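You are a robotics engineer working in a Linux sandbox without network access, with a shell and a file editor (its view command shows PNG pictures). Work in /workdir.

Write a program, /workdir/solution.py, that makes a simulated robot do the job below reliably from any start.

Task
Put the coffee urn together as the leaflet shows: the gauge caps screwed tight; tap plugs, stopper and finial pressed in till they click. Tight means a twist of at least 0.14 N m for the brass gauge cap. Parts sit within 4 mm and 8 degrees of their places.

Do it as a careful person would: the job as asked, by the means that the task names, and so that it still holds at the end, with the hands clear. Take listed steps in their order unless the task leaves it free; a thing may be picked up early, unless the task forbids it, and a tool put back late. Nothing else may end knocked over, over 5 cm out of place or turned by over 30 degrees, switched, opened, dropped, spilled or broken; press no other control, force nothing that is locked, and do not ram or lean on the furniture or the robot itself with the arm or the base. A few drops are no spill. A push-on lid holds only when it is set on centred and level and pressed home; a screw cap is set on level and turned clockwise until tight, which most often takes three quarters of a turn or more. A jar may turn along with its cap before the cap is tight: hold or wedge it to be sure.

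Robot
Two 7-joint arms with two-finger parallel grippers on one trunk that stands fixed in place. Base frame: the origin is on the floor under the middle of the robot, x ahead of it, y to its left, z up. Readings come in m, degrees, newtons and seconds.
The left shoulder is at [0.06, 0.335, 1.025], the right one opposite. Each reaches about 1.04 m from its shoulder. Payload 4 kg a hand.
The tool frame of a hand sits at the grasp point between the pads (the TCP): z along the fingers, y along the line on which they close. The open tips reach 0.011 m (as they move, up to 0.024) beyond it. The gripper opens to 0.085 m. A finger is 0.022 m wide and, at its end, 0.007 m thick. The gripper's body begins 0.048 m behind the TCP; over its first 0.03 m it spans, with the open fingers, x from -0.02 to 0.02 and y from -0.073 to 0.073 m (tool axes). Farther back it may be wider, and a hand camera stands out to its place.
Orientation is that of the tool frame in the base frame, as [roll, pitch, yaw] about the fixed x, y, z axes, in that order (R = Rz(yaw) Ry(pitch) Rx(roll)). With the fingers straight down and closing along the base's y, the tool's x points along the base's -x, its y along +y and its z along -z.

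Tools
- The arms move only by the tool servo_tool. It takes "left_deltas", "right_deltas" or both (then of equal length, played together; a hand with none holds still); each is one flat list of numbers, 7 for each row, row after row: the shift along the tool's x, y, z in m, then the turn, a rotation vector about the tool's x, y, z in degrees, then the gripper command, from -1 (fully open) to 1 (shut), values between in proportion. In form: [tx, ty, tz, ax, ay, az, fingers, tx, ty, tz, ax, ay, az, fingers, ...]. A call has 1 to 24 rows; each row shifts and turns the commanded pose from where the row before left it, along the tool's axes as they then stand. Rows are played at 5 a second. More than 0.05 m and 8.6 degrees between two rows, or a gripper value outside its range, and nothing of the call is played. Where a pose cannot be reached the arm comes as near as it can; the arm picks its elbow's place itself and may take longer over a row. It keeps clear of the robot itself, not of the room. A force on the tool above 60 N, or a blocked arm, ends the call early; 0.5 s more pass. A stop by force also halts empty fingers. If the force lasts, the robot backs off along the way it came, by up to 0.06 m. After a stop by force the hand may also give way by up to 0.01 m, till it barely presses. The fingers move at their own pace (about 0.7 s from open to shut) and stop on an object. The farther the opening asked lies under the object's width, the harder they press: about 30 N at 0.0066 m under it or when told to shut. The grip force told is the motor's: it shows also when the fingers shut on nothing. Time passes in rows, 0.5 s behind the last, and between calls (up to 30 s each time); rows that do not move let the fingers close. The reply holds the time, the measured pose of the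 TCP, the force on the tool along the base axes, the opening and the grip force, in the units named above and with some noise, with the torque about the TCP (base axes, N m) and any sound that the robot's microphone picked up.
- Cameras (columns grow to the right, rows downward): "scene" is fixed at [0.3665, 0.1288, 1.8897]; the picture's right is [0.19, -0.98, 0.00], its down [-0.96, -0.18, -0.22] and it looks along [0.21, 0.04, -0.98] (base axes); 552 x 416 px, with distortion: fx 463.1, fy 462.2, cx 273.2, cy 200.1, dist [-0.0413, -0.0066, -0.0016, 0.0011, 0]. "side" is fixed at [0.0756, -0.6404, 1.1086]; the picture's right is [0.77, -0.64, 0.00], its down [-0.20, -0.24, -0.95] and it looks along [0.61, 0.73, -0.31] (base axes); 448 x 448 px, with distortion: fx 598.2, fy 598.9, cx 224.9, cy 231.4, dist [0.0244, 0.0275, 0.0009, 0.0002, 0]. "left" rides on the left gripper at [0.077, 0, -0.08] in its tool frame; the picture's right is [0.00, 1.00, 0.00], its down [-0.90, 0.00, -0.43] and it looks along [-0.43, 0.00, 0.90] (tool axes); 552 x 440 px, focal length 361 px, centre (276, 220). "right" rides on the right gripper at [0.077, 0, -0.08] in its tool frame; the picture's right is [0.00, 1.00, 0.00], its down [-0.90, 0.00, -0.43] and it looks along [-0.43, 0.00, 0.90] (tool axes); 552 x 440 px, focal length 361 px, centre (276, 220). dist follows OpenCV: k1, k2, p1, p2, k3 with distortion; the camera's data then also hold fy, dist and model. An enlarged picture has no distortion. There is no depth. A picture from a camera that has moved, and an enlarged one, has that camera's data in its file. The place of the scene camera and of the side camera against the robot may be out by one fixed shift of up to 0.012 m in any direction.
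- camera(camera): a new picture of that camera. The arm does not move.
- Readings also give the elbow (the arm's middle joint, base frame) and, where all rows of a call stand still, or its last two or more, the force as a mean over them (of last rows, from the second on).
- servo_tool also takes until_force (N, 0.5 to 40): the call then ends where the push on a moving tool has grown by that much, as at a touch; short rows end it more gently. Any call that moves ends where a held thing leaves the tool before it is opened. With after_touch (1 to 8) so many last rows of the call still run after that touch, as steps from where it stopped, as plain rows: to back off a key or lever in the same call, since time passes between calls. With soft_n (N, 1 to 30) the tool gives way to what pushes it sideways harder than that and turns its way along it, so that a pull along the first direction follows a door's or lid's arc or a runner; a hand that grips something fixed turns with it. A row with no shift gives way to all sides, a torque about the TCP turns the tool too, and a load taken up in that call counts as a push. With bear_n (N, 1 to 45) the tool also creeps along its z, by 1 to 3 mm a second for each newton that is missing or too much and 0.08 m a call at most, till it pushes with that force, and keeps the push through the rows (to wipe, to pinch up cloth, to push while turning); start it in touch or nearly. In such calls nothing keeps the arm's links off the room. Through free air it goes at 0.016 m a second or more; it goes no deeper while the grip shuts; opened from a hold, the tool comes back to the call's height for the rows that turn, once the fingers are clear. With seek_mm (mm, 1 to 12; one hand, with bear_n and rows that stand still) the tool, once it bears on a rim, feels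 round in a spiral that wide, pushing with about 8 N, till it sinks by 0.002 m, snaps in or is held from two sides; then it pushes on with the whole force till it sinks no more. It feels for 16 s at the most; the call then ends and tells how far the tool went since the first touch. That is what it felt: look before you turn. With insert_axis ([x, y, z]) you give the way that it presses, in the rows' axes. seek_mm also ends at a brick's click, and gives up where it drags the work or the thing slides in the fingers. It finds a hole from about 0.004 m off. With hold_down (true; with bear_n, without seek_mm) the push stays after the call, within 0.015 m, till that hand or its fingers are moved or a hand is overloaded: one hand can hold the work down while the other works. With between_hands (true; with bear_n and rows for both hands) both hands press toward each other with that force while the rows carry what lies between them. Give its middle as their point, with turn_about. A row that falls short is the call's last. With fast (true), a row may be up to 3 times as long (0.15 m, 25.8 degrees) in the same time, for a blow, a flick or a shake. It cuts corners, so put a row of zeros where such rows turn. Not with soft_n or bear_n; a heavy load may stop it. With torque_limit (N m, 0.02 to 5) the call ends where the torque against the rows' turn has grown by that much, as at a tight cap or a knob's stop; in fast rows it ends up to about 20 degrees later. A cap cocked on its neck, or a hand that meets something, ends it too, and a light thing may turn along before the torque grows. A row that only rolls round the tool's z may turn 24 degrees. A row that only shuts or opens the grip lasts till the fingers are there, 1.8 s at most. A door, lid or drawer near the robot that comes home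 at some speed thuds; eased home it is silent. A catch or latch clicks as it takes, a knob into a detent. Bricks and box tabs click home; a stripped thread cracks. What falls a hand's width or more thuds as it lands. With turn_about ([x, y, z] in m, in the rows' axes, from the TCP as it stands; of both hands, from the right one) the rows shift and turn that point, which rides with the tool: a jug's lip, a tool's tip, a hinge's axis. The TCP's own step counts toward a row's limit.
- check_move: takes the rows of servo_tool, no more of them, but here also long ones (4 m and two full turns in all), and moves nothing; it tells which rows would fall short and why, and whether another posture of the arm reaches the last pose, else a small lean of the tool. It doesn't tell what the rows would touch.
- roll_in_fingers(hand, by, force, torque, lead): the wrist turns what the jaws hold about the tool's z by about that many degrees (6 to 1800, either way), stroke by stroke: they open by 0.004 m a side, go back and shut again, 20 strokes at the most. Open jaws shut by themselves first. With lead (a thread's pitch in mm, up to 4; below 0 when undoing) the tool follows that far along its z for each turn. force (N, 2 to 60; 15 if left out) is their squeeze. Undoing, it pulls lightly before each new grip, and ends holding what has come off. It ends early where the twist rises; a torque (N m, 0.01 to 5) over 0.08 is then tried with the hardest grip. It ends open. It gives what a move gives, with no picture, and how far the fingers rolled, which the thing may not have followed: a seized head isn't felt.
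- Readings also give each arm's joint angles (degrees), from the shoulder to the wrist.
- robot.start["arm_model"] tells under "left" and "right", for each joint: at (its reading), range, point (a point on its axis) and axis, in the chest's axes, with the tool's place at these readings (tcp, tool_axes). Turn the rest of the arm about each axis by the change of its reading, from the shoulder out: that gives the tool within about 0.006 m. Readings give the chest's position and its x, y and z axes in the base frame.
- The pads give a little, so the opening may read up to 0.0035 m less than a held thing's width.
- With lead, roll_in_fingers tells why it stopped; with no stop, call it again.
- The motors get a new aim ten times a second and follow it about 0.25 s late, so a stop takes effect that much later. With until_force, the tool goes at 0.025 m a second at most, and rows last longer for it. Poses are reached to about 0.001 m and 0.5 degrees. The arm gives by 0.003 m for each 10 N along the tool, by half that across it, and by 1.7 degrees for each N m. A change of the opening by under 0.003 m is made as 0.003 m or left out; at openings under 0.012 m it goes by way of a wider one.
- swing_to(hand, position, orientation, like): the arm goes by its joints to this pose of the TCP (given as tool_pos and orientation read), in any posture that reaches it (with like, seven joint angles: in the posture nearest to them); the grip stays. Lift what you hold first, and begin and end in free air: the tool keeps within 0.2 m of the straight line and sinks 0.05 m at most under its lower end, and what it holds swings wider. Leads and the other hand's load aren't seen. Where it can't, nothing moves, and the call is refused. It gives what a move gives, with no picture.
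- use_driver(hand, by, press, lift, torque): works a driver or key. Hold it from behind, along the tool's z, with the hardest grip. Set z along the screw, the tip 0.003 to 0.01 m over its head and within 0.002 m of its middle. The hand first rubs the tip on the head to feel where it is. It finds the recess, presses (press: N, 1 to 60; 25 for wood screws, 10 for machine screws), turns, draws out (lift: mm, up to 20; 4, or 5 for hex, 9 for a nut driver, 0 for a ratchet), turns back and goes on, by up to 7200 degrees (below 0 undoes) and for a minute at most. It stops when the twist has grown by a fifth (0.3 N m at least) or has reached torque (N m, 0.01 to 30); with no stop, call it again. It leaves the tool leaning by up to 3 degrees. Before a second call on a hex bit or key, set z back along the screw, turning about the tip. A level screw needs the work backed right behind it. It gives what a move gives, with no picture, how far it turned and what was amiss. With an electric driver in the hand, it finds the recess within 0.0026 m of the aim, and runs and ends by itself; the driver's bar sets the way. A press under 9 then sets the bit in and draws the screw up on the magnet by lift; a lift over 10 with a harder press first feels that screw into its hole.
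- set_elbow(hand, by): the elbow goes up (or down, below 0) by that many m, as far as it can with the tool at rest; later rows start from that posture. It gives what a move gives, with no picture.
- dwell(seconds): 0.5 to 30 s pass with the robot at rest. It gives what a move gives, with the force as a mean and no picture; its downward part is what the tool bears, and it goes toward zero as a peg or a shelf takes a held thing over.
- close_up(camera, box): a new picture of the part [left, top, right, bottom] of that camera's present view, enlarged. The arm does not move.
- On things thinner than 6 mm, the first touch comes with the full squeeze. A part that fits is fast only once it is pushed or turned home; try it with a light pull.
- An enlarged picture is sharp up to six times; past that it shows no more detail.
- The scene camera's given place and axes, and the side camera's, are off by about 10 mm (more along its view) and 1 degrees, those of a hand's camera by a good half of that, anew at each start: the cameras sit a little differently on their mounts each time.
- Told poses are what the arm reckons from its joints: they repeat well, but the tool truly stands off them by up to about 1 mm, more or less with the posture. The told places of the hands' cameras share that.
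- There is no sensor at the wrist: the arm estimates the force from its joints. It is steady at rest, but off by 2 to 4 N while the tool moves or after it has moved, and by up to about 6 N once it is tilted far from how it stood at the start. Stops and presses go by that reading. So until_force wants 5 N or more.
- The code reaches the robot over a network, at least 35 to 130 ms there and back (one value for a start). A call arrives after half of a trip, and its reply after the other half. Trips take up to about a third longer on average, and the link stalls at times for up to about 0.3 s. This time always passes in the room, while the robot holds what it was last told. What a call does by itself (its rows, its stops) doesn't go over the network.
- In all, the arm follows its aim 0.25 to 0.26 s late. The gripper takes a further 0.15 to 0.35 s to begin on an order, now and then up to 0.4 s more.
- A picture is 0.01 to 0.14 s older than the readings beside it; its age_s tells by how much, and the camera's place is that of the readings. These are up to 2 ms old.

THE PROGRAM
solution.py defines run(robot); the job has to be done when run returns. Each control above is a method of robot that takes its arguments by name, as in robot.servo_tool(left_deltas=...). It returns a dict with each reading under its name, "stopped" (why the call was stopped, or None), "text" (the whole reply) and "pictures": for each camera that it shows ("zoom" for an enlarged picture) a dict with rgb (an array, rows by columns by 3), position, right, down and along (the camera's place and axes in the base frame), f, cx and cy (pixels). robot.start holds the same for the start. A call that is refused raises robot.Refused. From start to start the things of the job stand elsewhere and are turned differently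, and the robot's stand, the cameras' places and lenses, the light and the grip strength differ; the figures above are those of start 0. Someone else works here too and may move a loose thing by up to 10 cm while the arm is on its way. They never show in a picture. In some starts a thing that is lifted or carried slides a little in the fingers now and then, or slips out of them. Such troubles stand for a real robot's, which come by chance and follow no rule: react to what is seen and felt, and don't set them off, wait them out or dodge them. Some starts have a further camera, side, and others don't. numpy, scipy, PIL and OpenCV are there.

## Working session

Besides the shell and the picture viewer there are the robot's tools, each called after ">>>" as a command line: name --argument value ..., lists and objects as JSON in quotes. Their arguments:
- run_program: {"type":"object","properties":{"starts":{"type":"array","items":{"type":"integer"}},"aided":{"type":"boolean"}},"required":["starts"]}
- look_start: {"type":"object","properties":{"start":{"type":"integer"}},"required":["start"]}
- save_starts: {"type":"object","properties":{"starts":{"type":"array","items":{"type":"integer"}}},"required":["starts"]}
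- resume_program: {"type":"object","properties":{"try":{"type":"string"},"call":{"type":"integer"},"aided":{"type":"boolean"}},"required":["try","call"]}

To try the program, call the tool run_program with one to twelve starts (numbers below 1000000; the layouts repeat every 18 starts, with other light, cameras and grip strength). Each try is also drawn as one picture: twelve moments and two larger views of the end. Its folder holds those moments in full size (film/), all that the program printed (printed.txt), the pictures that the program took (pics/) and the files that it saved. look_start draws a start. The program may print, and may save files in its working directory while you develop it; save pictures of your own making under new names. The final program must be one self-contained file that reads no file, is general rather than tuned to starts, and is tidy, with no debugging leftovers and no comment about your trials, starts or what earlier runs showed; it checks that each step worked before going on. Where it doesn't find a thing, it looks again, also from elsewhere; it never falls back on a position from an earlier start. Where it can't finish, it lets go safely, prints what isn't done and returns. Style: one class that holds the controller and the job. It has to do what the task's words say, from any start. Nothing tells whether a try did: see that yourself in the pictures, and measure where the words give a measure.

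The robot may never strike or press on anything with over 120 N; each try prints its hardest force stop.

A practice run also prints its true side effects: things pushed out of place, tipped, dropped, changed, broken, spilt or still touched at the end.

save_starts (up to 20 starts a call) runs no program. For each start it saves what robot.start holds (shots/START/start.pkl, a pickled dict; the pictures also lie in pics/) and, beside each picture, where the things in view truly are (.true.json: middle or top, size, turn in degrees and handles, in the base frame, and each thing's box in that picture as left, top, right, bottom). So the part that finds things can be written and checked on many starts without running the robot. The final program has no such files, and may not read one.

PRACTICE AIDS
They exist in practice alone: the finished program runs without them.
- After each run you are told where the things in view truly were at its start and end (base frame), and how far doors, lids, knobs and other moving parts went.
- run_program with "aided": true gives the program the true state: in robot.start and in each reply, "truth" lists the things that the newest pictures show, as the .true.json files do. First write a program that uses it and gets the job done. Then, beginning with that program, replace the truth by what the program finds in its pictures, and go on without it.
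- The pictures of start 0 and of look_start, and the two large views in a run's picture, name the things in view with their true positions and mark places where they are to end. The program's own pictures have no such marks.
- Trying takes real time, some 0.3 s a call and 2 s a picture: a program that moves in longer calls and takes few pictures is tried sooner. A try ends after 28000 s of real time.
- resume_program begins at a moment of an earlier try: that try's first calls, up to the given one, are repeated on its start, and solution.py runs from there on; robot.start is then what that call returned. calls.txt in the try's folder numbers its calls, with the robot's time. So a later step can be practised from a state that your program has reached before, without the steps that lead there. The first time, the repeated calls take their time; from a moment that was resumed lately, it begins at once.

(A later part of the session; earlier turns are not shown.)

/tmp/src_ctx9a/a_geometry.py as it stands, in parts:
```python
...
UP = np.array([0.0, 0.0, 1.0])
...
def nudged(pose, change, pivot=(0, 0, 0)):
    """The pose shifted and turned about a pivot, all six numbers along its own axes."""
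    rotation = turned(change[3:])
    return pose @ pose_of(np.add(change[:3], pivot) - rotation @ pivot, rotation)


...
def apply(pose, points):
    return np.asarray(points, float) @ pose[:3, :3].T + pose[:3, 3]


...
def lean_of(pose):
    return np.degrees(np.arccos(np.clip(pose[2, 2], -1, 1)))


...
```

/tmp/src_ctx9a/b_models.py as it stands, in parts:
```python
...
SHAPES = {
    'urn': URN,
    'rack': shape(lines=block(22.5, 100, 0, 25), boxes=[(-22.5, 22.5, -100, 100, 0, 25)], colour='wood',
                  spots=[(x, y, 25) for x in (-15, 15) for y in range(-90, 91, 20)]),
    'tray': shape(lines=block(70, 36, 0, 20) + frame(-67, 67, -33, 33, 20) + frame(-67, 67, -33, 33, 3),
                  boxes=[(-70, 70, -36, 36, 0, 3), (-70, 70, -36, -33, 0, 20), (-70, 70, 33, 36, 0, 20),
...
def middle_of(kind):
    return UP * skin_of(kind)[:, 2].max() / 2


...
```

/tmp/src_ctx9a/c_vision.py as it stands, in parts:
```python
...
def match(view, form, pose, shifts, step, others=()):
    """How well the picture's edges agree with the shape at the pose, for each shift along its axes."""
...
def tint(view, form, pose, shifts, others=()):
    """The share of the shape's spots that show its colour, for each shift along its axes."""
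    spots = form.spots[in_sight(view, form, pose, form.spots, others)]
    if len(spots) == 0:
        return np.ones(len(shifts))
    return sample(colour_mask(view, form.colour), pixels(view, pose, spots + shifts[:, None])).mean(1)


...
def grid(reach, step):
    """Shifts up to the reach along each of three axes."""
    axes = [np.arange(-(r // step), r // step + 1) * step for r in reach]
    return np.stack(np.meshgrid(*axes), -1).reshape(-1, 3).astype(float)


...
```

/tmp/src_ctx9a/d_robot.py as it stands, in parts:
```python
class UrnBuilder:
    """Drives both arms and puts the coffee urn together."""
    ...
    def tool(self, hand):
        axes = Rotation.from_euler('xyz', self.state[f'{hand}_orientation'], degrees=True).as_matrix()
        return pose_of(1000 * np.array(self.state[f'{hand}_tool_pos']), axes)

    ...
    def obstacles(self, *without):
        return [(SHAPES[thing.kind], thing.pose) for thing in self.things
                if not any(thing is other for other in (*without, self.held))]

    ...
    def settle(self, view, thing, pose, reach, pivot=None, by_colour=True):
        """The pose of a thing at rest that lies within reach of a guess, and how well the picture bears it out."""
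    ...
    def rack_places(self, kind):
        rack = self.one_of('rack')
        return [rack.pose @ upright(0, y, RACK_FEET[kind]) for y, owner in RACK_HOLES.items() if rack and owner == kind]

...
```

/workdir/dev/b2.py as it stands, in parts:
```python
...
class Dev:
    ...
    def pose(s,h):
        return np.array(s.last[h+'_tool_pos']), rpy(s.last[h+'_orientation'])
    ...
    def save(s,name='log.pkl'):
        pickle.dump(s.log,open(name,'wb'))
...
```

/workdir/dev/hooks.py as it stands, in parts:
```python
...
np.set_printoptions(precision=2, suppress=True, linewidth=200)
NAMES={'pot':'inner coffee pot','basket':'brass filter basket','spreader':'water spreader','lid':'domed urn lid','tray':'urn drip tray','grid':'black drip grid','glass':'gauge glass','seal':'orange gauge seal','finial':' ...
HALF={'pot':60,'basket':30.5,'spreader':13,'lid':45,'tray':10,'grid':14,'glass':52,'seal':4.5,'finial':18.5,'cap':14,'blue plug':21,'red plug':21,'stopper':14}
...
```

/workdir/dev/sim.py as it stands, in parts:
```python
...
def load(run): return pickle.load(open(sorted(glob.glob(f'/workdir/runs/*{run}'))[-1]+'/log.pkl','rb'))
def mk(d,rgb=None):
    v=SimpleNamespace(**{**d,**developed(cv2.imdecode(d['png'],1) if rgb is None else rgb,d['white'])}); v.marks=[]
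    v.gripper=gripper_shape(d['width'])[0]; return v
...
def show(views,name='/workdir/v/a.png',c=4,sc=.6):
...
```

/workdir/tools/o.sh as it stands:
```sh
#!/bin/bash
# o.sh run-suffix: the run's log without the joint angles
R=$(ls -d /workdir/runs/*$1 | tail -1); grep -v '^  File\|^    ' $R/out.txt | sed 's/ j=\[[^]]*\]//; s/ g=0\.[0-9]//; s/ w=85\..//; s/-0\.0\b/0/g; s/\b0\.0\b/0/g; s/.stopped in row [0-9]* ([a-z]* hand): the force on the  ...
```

View /workdir/v/a.png

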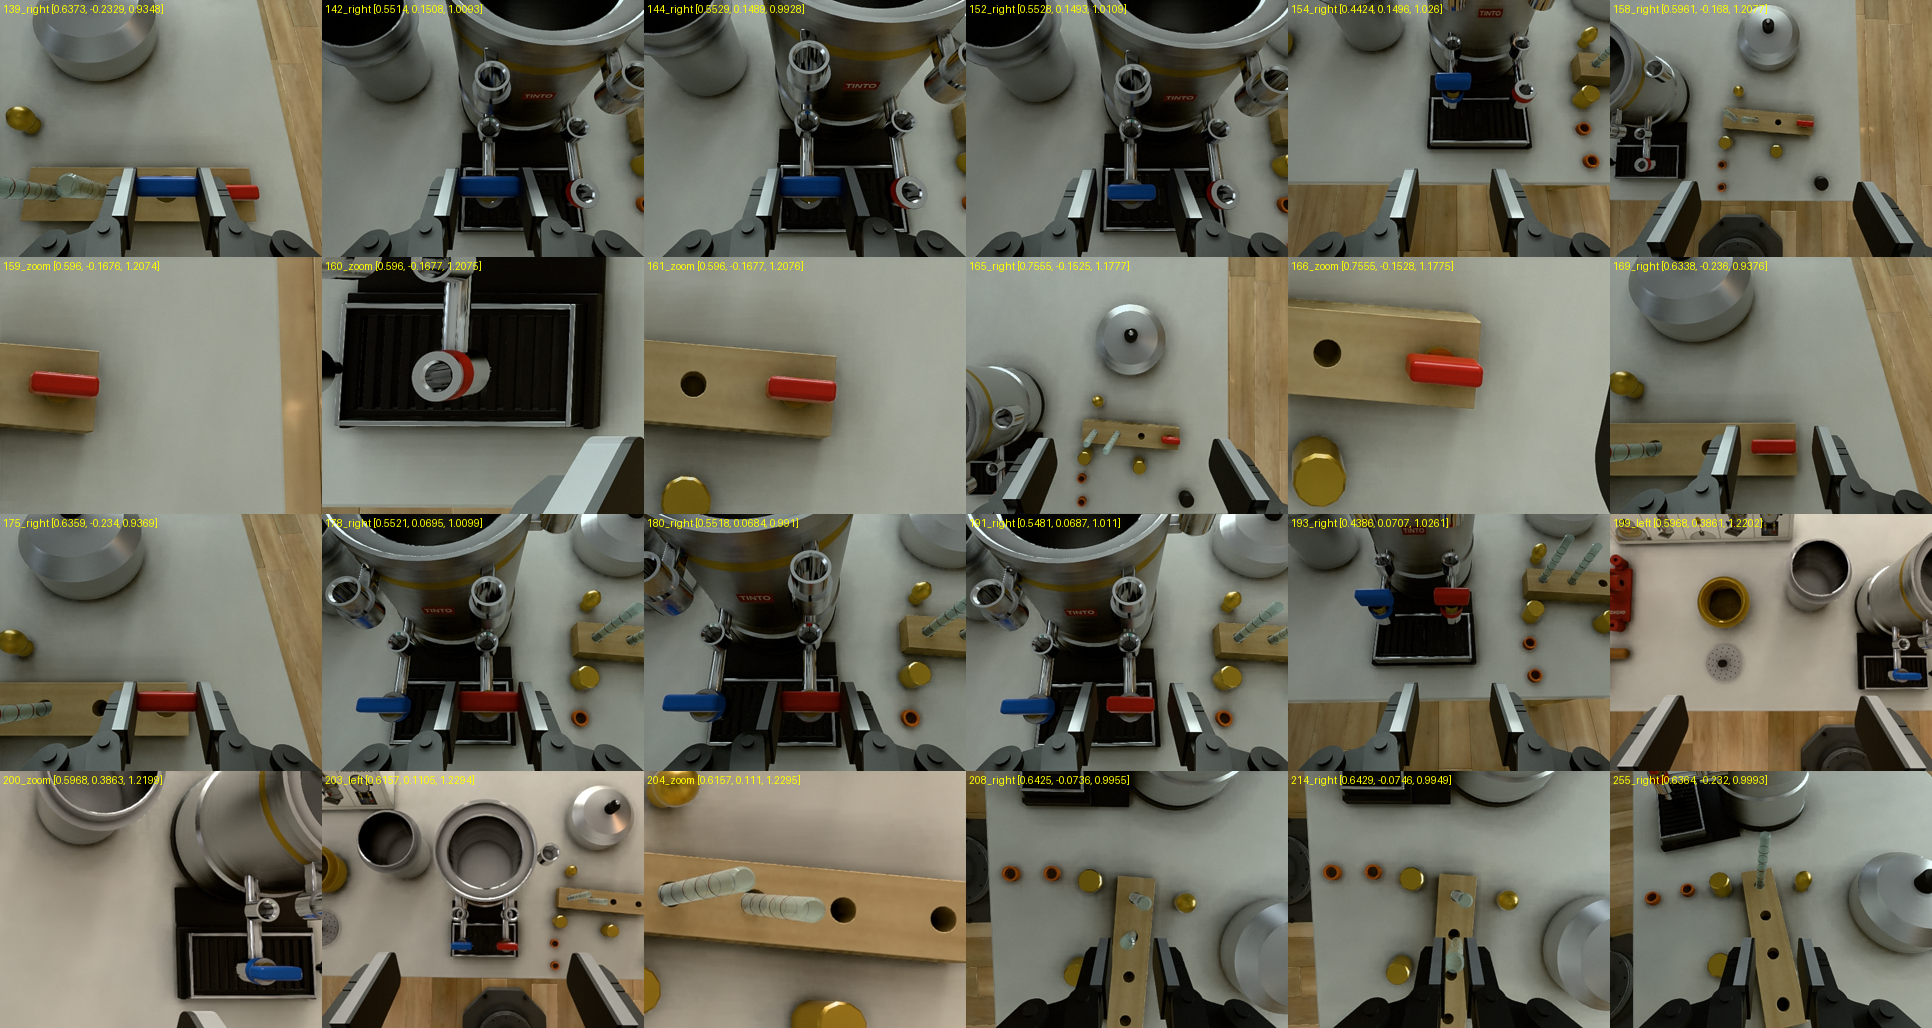

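```bash
cd /workdir; tools/o.sh 053_start123 | grep -n 'confirm\|gone\|pick\|hole\|Trying' | cut -c1-150 | head -32; sed -n '120,136p' runs/052_start123/calls.txt | tr '\n' ';'; python3 - <<'E'
from PIL import Image,ImageDraw
import json,glob,os
fs=[os.path.basename(f)[:-5] for f in sorted(glob.glob('/workdir/runs/052_start123/pics/*.json'))]
i=fs.index('139_right')
ns=fs[i-30:i]
W=Image.new('RGB',(276*6,220*5))
for i,n in enumerate(ns):
    im=Image.open(f'runs/052_start123/pics/{n}.png').convert('RGB').resize((276,220)); ImageDraw.Draw(im).text((3,3),n,fill='yellow'); W.paste(im,(276*(i%6),220*(i//6)))
W.save('v/a.png')
E
```

```text
14:   confirm grid [631.3 281.0 718.5] 0.86 0.77 () | true-est [-0.3 1.0 1.5] tilt 0 p6
15:   confirm basket [718.9 486.9 719.4] 0.77 0.69 () | true-est [-0.9 0.1 0.1] tilt 0 p7
16:   confirm pot [762.1 295.1 719.9] 0.56 0.54 () | true-est [-0.1 0.9 0.1] tilt 0 p8
17:   confirm spreader [587.4 495.0 719.9] 0.43 0.51 () | true-est [-0.4 0 0.1] tilt 0 p9
18:   confirm tray [533.8 288.9 719.4] 0.69 0.56 () | true-est [0.2 0.1 0.6] tilt 0
27:   confirm lid [850.7 -156.8 719.8] 0.55 0.55 () | true-est [0.3 -0.2 0.2] tilt 0 p16
28:   confirm rack [651.2 -211.2 719.8] 0.69 0.69 ()  p17
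29:   confirm blue plug [651.0 -233.2 726.8] 0.62 0.56 () | true-est [0 0.2 0.2] tilt 0 p18
30:   confirm red plug [649.6 -289.4 726.7] 0.56 0.44 () | true-est [0.4 0.4 0.3] tilt 0 p19
31:   confirm stopper [520.6 -273.8 719.8] 0.72 0.53 () | true-est [0.4 0.8 0.2] tilt 0 p20
32:   confirm cap [589.1 -175.1 720.0] 0.72 0.66 (0.22) | true-est [-0.1 0.1 0] tilt 0 p21
33:   confirm cap [608.2 -61.7 720.1] 0.65 0.54 (0.38) | true-est [-0.2 0.7 -0.1] tilt 0 p22
34:   confirm finial [725.7 -89.0 719.9] 0.72 0.69 (0.46) | true-est [0.3 0 -0.4] tilt 0 p23
35:   confirm seal [558.3 -52.0 720.0] 0.64 0.82 () | true-est [0.7 0 -0.5] tilt 0 p24
36:   confirm seal [508.0 -52.2 720.0] 0.64 0.82 () | true-est [0 0.2 -0.5] tilt 0
42:   pick tray left 10.52 23 -89.30 180.00
66:   pick grid left 15.15 24 -5.04 130.00
91:   pick blue plug right 2.71 43 -0.70 135.00
116:   gone rack 0.02 p47
117:   gone red plug 0.00 p48
118:   confirm rack [645.9 -111.2 719.8] 0.69 0.70 ()  p49
119:   confirm red plug [637.0 -189.8 726.8] 0.40 0.47 () | true-est [0 0.8 0.2] tilt 0 p50
120:   confirm glass [658.4 -35.5 724.8] 0.13 0.22 () | true-est [1.6 4.5 0.2] tilt 10
121:   pick red plug right 1.75 43 -6.59 135.00
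148:   pick glass right 7.85 25 23.35 145.00
156:Trying again: the glass has slipped out of the fingers.
158:   hole 0.34 10.06 | true-est [0.5 0.2 0.8] tilt 11
159:   pick glass right 8.27 25 23.41 145.00
185:   hole 0.22 10.61 | true-est [0.6 -0.7 0.9] tilt 13
186:   pick glass right 12.71 25 -51.65 145.00
218:   pick seal right 11.31 31.70 30.00 158.00
247:   pick seal right 9.62 31.70 30.00 158.00
120 204.6 s camera;121 206.4 s servo_tool;122 206.4 s camera;123 207.8 s servo_tool;124 209.0 s servo_tool;125 210.5 s servo_tool;126 212.4 s servo_tool;127 213.9 s servo_tool;128 215.9 s servo_tool;129 215.9 s camera;130 218.5 s servo_tool;131 218.6 s camera;132 219.0 s check_move;133 222.2 s servo_tool;134 222.2 s camera;135 222.7 s close_up;136 223.3 s close_up;
```

View /workdir/v/a.png

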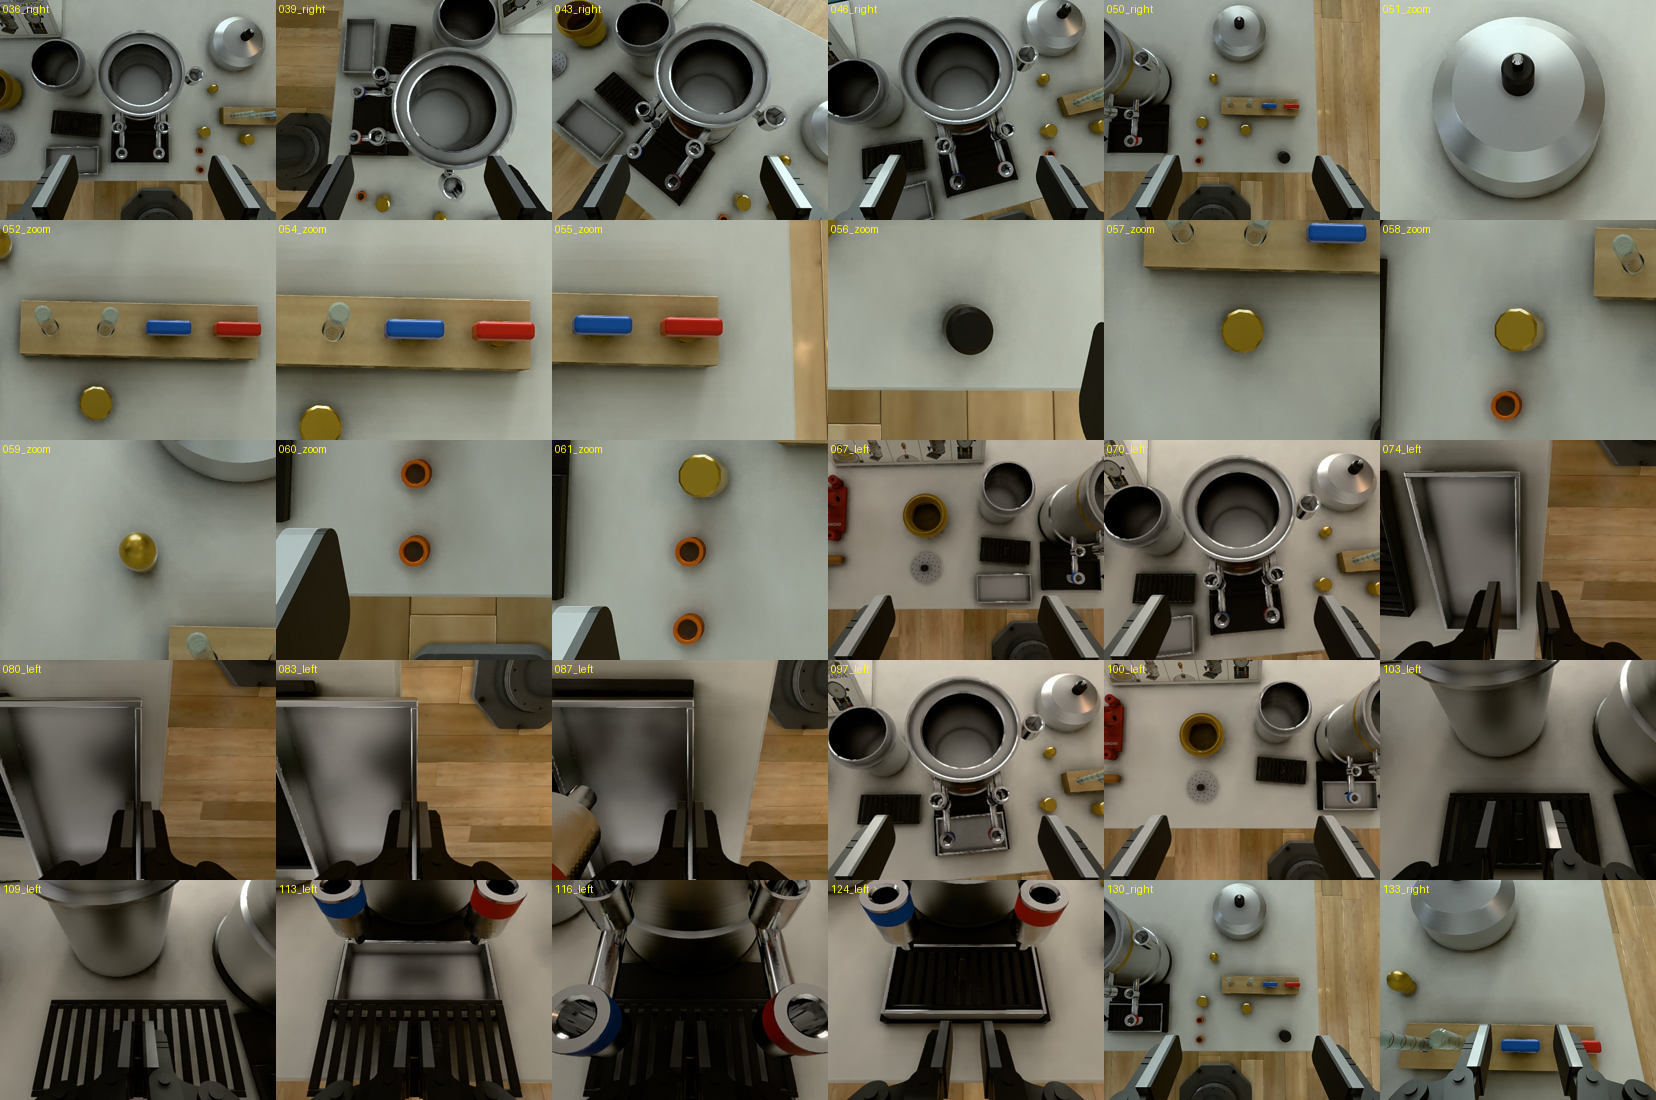

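```bash
cd /workdir; cat > dev/gl1.py <<'E'
exec(open('/workdir/dev/sim.py').read())
import os
cache='/tmp/racks.pkl'
if not os.path.exists(cache):
    out=[]
    for d in sorted(glob.glob('/workdir/runs/0*/log.pkl')):
        if int(d.split('/')[-2][:3])<45: continue
        ds=pickle.load(open(d,'rb'))
        for i,v in enumerate(ds):
            if any(t.kind=='rack' for t in v.get('things',[])) and v['f']<400 and v['width']>80 and v['hand']=='right' and v['tool'][2,3]>1060 and v['tool'][1,3]<-100:
                out.append((d.split('/')[-2],v))
    pickle.dump(out,open(cache,'wb'))
out=pickle.load(open(cache,'rb'))
seen=set()
for n,d in out:
    tr=[np.array(t['centre'])*1000 for t in d['truth'] if t['name']=='gauge glass']
    s=UrnBuilder.__new__(UrnBuilder); s.things=[t for t in d['things'] if t.kind!='glass']; s.held=None; s.table=d['table']; s.truth=None
    key=(n,sum(abs(p[2]-777)<3 for p in tr))
    if key in seen: continue
    seen.add(key)
    v=mk(d); res=[]
    for p in s.rack_places('glass'):
        there=any(np.linalg.norm(q-apply(p,UP*52))<8 for q in tr)
        t=tint(v,SHAPES['glass'],p,grid((1,1,0),1),s.obstacles()).max(); m=match(v,SHAPES['glass'],p,grid((1,1,0),1),1.5,s.obstacles()).max()
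        q=s.settle(v,SimpleNamespace(kind='glass'),p,1.6)[1]
        res.append(f"{'GLASS' if there else 'empty'} t{t:.2f} m{m:.2f} q{q:.2f}")
    print(n,d['index'],*res,sep='  ')
E
python3 dev/gl1.py
```

```text
048_start15  53  GLASS t0.33 m0.42 q0.18  GLASS t0.30 m0.34 q0.14
048_start15  104  empty t0.00 m0.12 q0.02  empty t0.00 m0.04 q0.01
048_start16  55  GLASS t0.93 m0.37 q0.36  GLASS t0.90 m0.35 q0.35
048_start16  215  empty t0.00 m0.07 q0.01  empty t0.00 m0.59 q0.15
049_start112  41  GLASS t0.52 m0.30 q0.19  GLASS t0.67 m0.52 q0.43
049_start112  62  GLASS t0.57 m0.28 q0.16  empty t0.00 m0.72 q0.16
049_start112  69  empty t0.00 m0.07 q0.03  empty t0.00 m0.70 q0.16
049_start113  37  GLASS t0.33 m0.37 q0.12  GLASS t0.37 m0.39 q0.16
049_start113  95  empty t0.00 m0.03 q0.01  GLASS t0.33 m0.30 q0.12
049_start113  102  empty t0.00 m0.02 q0.01  empty t0.00 m0.06 q0.12
049_start114  51  GLASS t0.29 m0.50 q0.15  GLASS t0.38 m0.35 q0.15
049_start114  73  empty t0.00 m-0.00 q0.00  GLASS t0.45 m0.40 q0.21
049_start114  80  empty t0.00 m-0.00 q0.00  empty t0.00 m0.21 q0.16
049_start115  41  GLASS t0.51 m0.50 q0.25  GLASS t0.57 m0.44 q0.27
049_start115  62  GLASS t0.49 m0.50 q0.34  empty t0.00 m0.46 q0.15
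049_start115  69  empty t0.00 m0.10 q0.02  empty t0.00 m0.38 q0.15
050_start116  66  GLASS t0.86 m0.35 q0.33  GLASS t0.88 m0.58 q0.55
050_start116  286  GLASS t0.29 m0.43 q0.15  empty t0.00 m0.12 q0.04
050_start116  291  empty t0.00 m0.11 q0.02  empty t0.00 m0.03 q0.01
050_start117  65  GLASS t0.54 m0.46 q0.30  GLASS t0.73 m0.36 q0.32
050_start117  121  empty t0.00 m0.09 q0.01  GLASS t0.00 m0.14 q0.06
050_start117  128  empty t0.00 m0.08 q0.01  empty t0.00 m0.35 q0.18
050_start118  139  GLASS t0.54 m0.56 q0.40  GLASS t0.45 m0.44 q0.22
050_start118  219  empty t0.00 m0.06 q0.01  GLASS t0.51 m0.41 q0.22
050_start118  232  empty t0.00 m0.08 q0.01  empty t0.00 m0.28 q0.16
051_start119  40  GLASS t0.38 m0.45 q0.22  GLASS t0.38 m0.50 q0.25
051_start119  62  GLASS t0.34 m0.39 q0.15  empty t0.00 m0.10 q0.02
051_start119  69  empty t0.00 m0.05 q0.01  empty t0.00 m0.10 q0.02
051_start120  43  GLASS t0.68 m0.48 q0.33  GLASS t0.44 m0.47 q0.25
051_start120  65  GLASS t0.67 m0.44 q0.30  empty t0.00 m0.09 q0.02
051_start120  72  empty t0.00 m0.10 q0.02  empty t0.00 m0.08 q0.02
051_start121  40  GLASS t0.53 m0.49 q0.30  GLASS t0.39 m0.49 q0.23
051_start121  61  empty t0.00 m0.07 q0.02  GLASS t0.48 m0.47 q0.22
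051_start121  68  empty t0.00 m0.08 q0.01  empty t0.00 m0.04 q0.01
051_start122  43  GLASS t0.42 m0.55 q0.28  GLASS t0.51 m0.49 q0.28
051_start122  64  GLASS t0.47 m0.51 q0.23  empty t0.00 m0.02 q0.00
051_start122  71  empty t0.00 m0.12 q0.02  empty t0.00 m-0.03 q-0.01
053_start123  38  GLASS t0.29 m0.48 q0.15  GLASS t0.37 m0.46 q0.19
053_start123  68  empty t0.00 m0.02 q0.00  GLASS t0.09 m0.18 q0.03
053_start123  78  empty t0.00 m0.03 q0.00  empty t0.00 m0.02 q0.01
053_start124  40  GLASS t0.44 m0.51 q0.29  GLASS t0.66 m0.49 q0.29
053_start124  61  empty t0.00 m0.07 q0.01  GLASS t0.64 m0.51 q0.43
053_start124  68  empty t0.00 m0.08 q0.02  empty t0.00 m0.69 q0.18
053_start125  96  GLASS t0.68 m0.51 q0.35  GLASS t0.49 m0.58 q0.32
053_start125  118  GLASS t0.68 m0.48 q0.32  empty t0.00 m0.10 q0.02
053_start125  126  empty t0.00 m0.08 q0.02  empty t0.00 m0.09 q0.02
```

```bash
cd /workdir; cat > dev/cf1.py <<'E'
exec(open('/workdir/dev/sim.py').read())
import re
vs=[]
for d in sorted(glob.glob('/workdir/runs/0*/log.pkl')):
    n=d.split('/')[-2]
    if int(n[:3])<46: continue
    txt=open(d.replace('log.pkl','out.txt')).read()
    ids=[int(m) for m in re.findall(r'pick cap .*?pic (\d+)',txt,re.S)]
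    if not ids: continue
    ds=pickle.load(open(d,'rb'))
    for i in ids:
        dd=ds[i]
        if 'things' not in dd: continue
        v=mk(dd); s=UrnBuilder.__new__(UrnBuilder); s.things=dd['things']; s.held=None
        c=min([t for t in s.things if t.kind=='cap' and not t.seated],key=lambda t:np.linalg.norm(t.pose[:2,3]-v.tool[:2,3]))
        p,q=s.settle(v,c,c.pose,5); fl=nudged(p,(0,0,0,0,180,0),middle_of('cap')); p2,q2=s.settle(v,c,fl,2)
        tr=min([t for t in dd['truth'] if t['name']=='brass gauge cap'],key=lambda t:np.linalg.norm(np.array(t['centre'])*1000-p[:3,3]))
        print(n,i,f'lean {lean_of(p):.0f} true {tr["tilt"]} q {q:.2f} flipped {q2:.2f}')
        if lean_of(p)>10: vs.append(v)
show(vs,c=4,sc=.7)
E
python3 dev/cf1.py
```

```text
048_start15 267 lean 0 true 0 q 0.70 flipped 0.36
048_start15 271 lean 0 true 0 q 0.72 flipped 0.37
048_start15 278 lean 0 true 0 q 0.67 flipped 0.33
048_start16 466 lean 0 true 0 q 0.00 flipped 0.00
048_start16 469 lean 0 true 0 q 0.64 flipped 0.37
048_start16 476 lean 0 true 0 q 0.63 flipped 0.38
049_start112 100 lean 0 true 0 q 0.64 flipped 0.38
049_start112 108 lean 0 true 0 q 0.68 flipped 0.39
049_start113 127 lean 0 true 0 q 0.70 flipped 0.35
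049_start113 135 lean 0 true 0 q 0.58 flipped 0.32
049_start114 134 lean 0 true 0 q 0.66 flipped 0.39
049_start114 142 lean 0 true 0 q 0.62 flipped 0.35
049_start115 84 lean 0 true 0 q 0.70 flipped 0.34
049_start115 92 lean 0 true 0 q 0.73 flipped 0.38
050_start116 427 lean 0 true 0 q 0.62 flipped 0.36
050_start116 439 lean 0 true 0 q 0.68 flipped 0.39
050_start116 446 lean 90 true 90 q 0.69 flipped 0.46
050_start117 153 lean 0 true 0 q 0.68 flipped 0.38
050_start117 165 lean 0 true 0 q 0.68 flipped 0.34
050_start117 172 lean 90 true 90 q 0.43 flipped 0.61
050_start117 210 lean 127 true 90 q 0.47 flipped 0.51
050_start117 220 lean 90 true 90 q 0.67 flipped 0.60
050_start118 303 lean 0 true 0 q 0.65 flipped 0.32
050_start118 318 lean 0 true 0 q 0.64 flipped 0.33
050_start118 332 lean 90 true 90 q 0.65 flipped 0.46
051_start119 84 lean 0 true 0 q 0.66 flipped 0.36
051_start119 92 lean 0 true 0 q 0.67 flipped 0.35
051_start120 90 lean 0 true 0 q 0.77 flipped 0.42
051_start120 98 lean 0 true 0 q 0.70 flipped 0.42
051_start121 83 lean 0 true 0 q 0.71 flipped 0.37
051_start121 91 lean 0 true 0 q 0.66 flipped 0.35
051_start122 134 lean 0 true 0 q 0.70 flipped 0.34
051_start122 142 lean 0 true 0 q 0.77 flipped 0.43
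053_start123 93 lean 0 true 0 q 0.78 flipped 0.45
053_start123 101 lean 0 true 0 q 0.69 flipped 0.34
053_start124 83 lean 0 true 0 q 0.67 flipped 0.42
053_start124 91 lean 0 true 0 q 0.63 flipped 0.42
053_start125 142 lean 0 true 0 q 0.67 flipped 0.41
053_start125 150 lean 0 true 0 q 0.65 flipped 0.40
```

View /workdir/v/a.png

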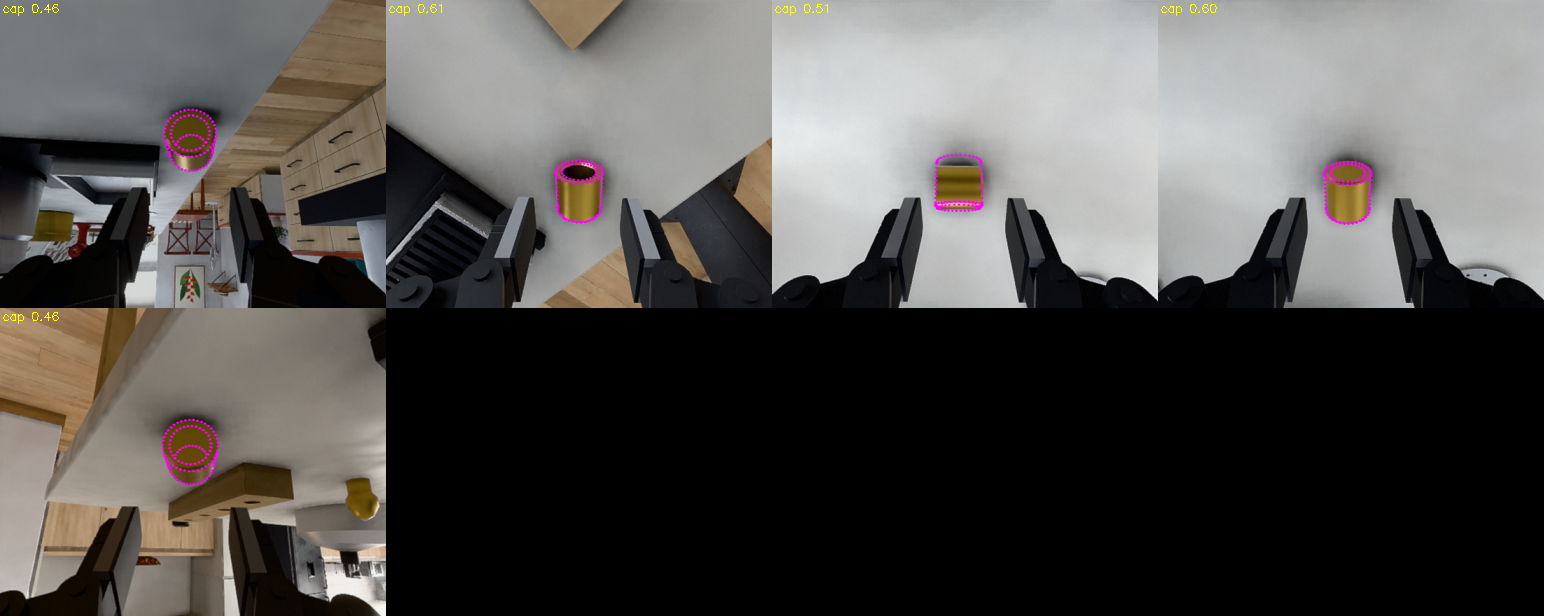

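```bash
cd /workdir; python3 - <<'E'
import re,glob,collections
S=collections.defaultdict(list)
for d in sorted(glob.glob('/workdir/runs/0[3-5]*')):
    if int(d.split('/')[-1][:3])<40: continue
    try: T=open(d+'/out.txt').read()
    except: continue
    for seg in T.split('   pick ')[1:]:
        kind=' '.join(w for w in seg.split()[:2] if w not in('left','right'))
        hs=re.findall(r'   height ([\d.-]+)',seg)
        if hs: S[kind].append(','.join(f'{float(h):.0f}' for h in hs[:5]))
for k,v in S.items():
    if k!='seal': print(k,len(v),' '.join(v))
E
```

```text
tray 30 -0 -1 -1 1 -1 3 -1 -1 0 3 -0 -1 -0 -1 -1 -1 2 -1 -0 1 -1 -1 -1 0 -1 3 -1 -1 0 2
grid 27 0 2 2 2 1 1 1 1 2 1 1 1 1 1 2 1 2 1 1 2 1 1 1 1 16,6,7,8,7 8,13,7,9,14 17,9,7,5,4
blue plug 25 4 7 4 5 4 5 15,5 4 15,5 4 5,5 5 6 13,5 15,5 14,5 15,6 4 5 6 5 5 5 5 5
red plug 22 4 5 4 4 5 4 4 4 5 4 5 15,5 5 5 5 5 4 4 4 15,5 18,8 14,4
glass 47 0 -0 0 -0 0 -0 -1 0 -1 0 -1 -0 -0 -1 -0 -0 0 -1 -0 0 1 -0 -0 -0 -0 0 0 -0 -0 0 -1 -0 -0 0 1 0 0 -1 -0 -0 1 -1 92,-0 -0 1 -0 -0
cap 48 13,-1 -0 3 1 1 2 0 1 0 1 1 1 1 1 1 1 -0 -1 13,-1 1 1 -0 1 1 1 0 1 0 -0 0 19,18,18,18,18 0 0 0 -0 1 0 1 0 0 0 0 0 2 0 1 0 -0
stopper 20 0 1 -3 1 9,1 1 1 1 1 1 1 2 1 1 1 1 1 0 2 2
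pot 23 0 90,-0 92,-1 -0 -2 -0 0 -1 94,2 0 -1 87,-1 -1 -1 0 94,1 1 -1 -0 0 -1 -0 87,-1
basket 23 1 -1 -0 -0 -0 -1 0 -0 -1 1 -0 -1 -0 -1 1 -0 1 -1 1 1 -0 2 -1
spreader 23 2 1 0 1 1 1 2 1 2 2 1 1 1 1 1 2 1 0 1 1 1 2 2
lid 23 0 0 -1 4,0 -0 -0 -0 -0 -0 5,0 -0 4,-1 -0 -0 0 0 -0 -0 5,-0 1 -0 4,-1 0
finial 22 1 1 1 1 1 2 1 1 -0 1 2 1 2 2 -0 2 1 1 1 1 2 1
```

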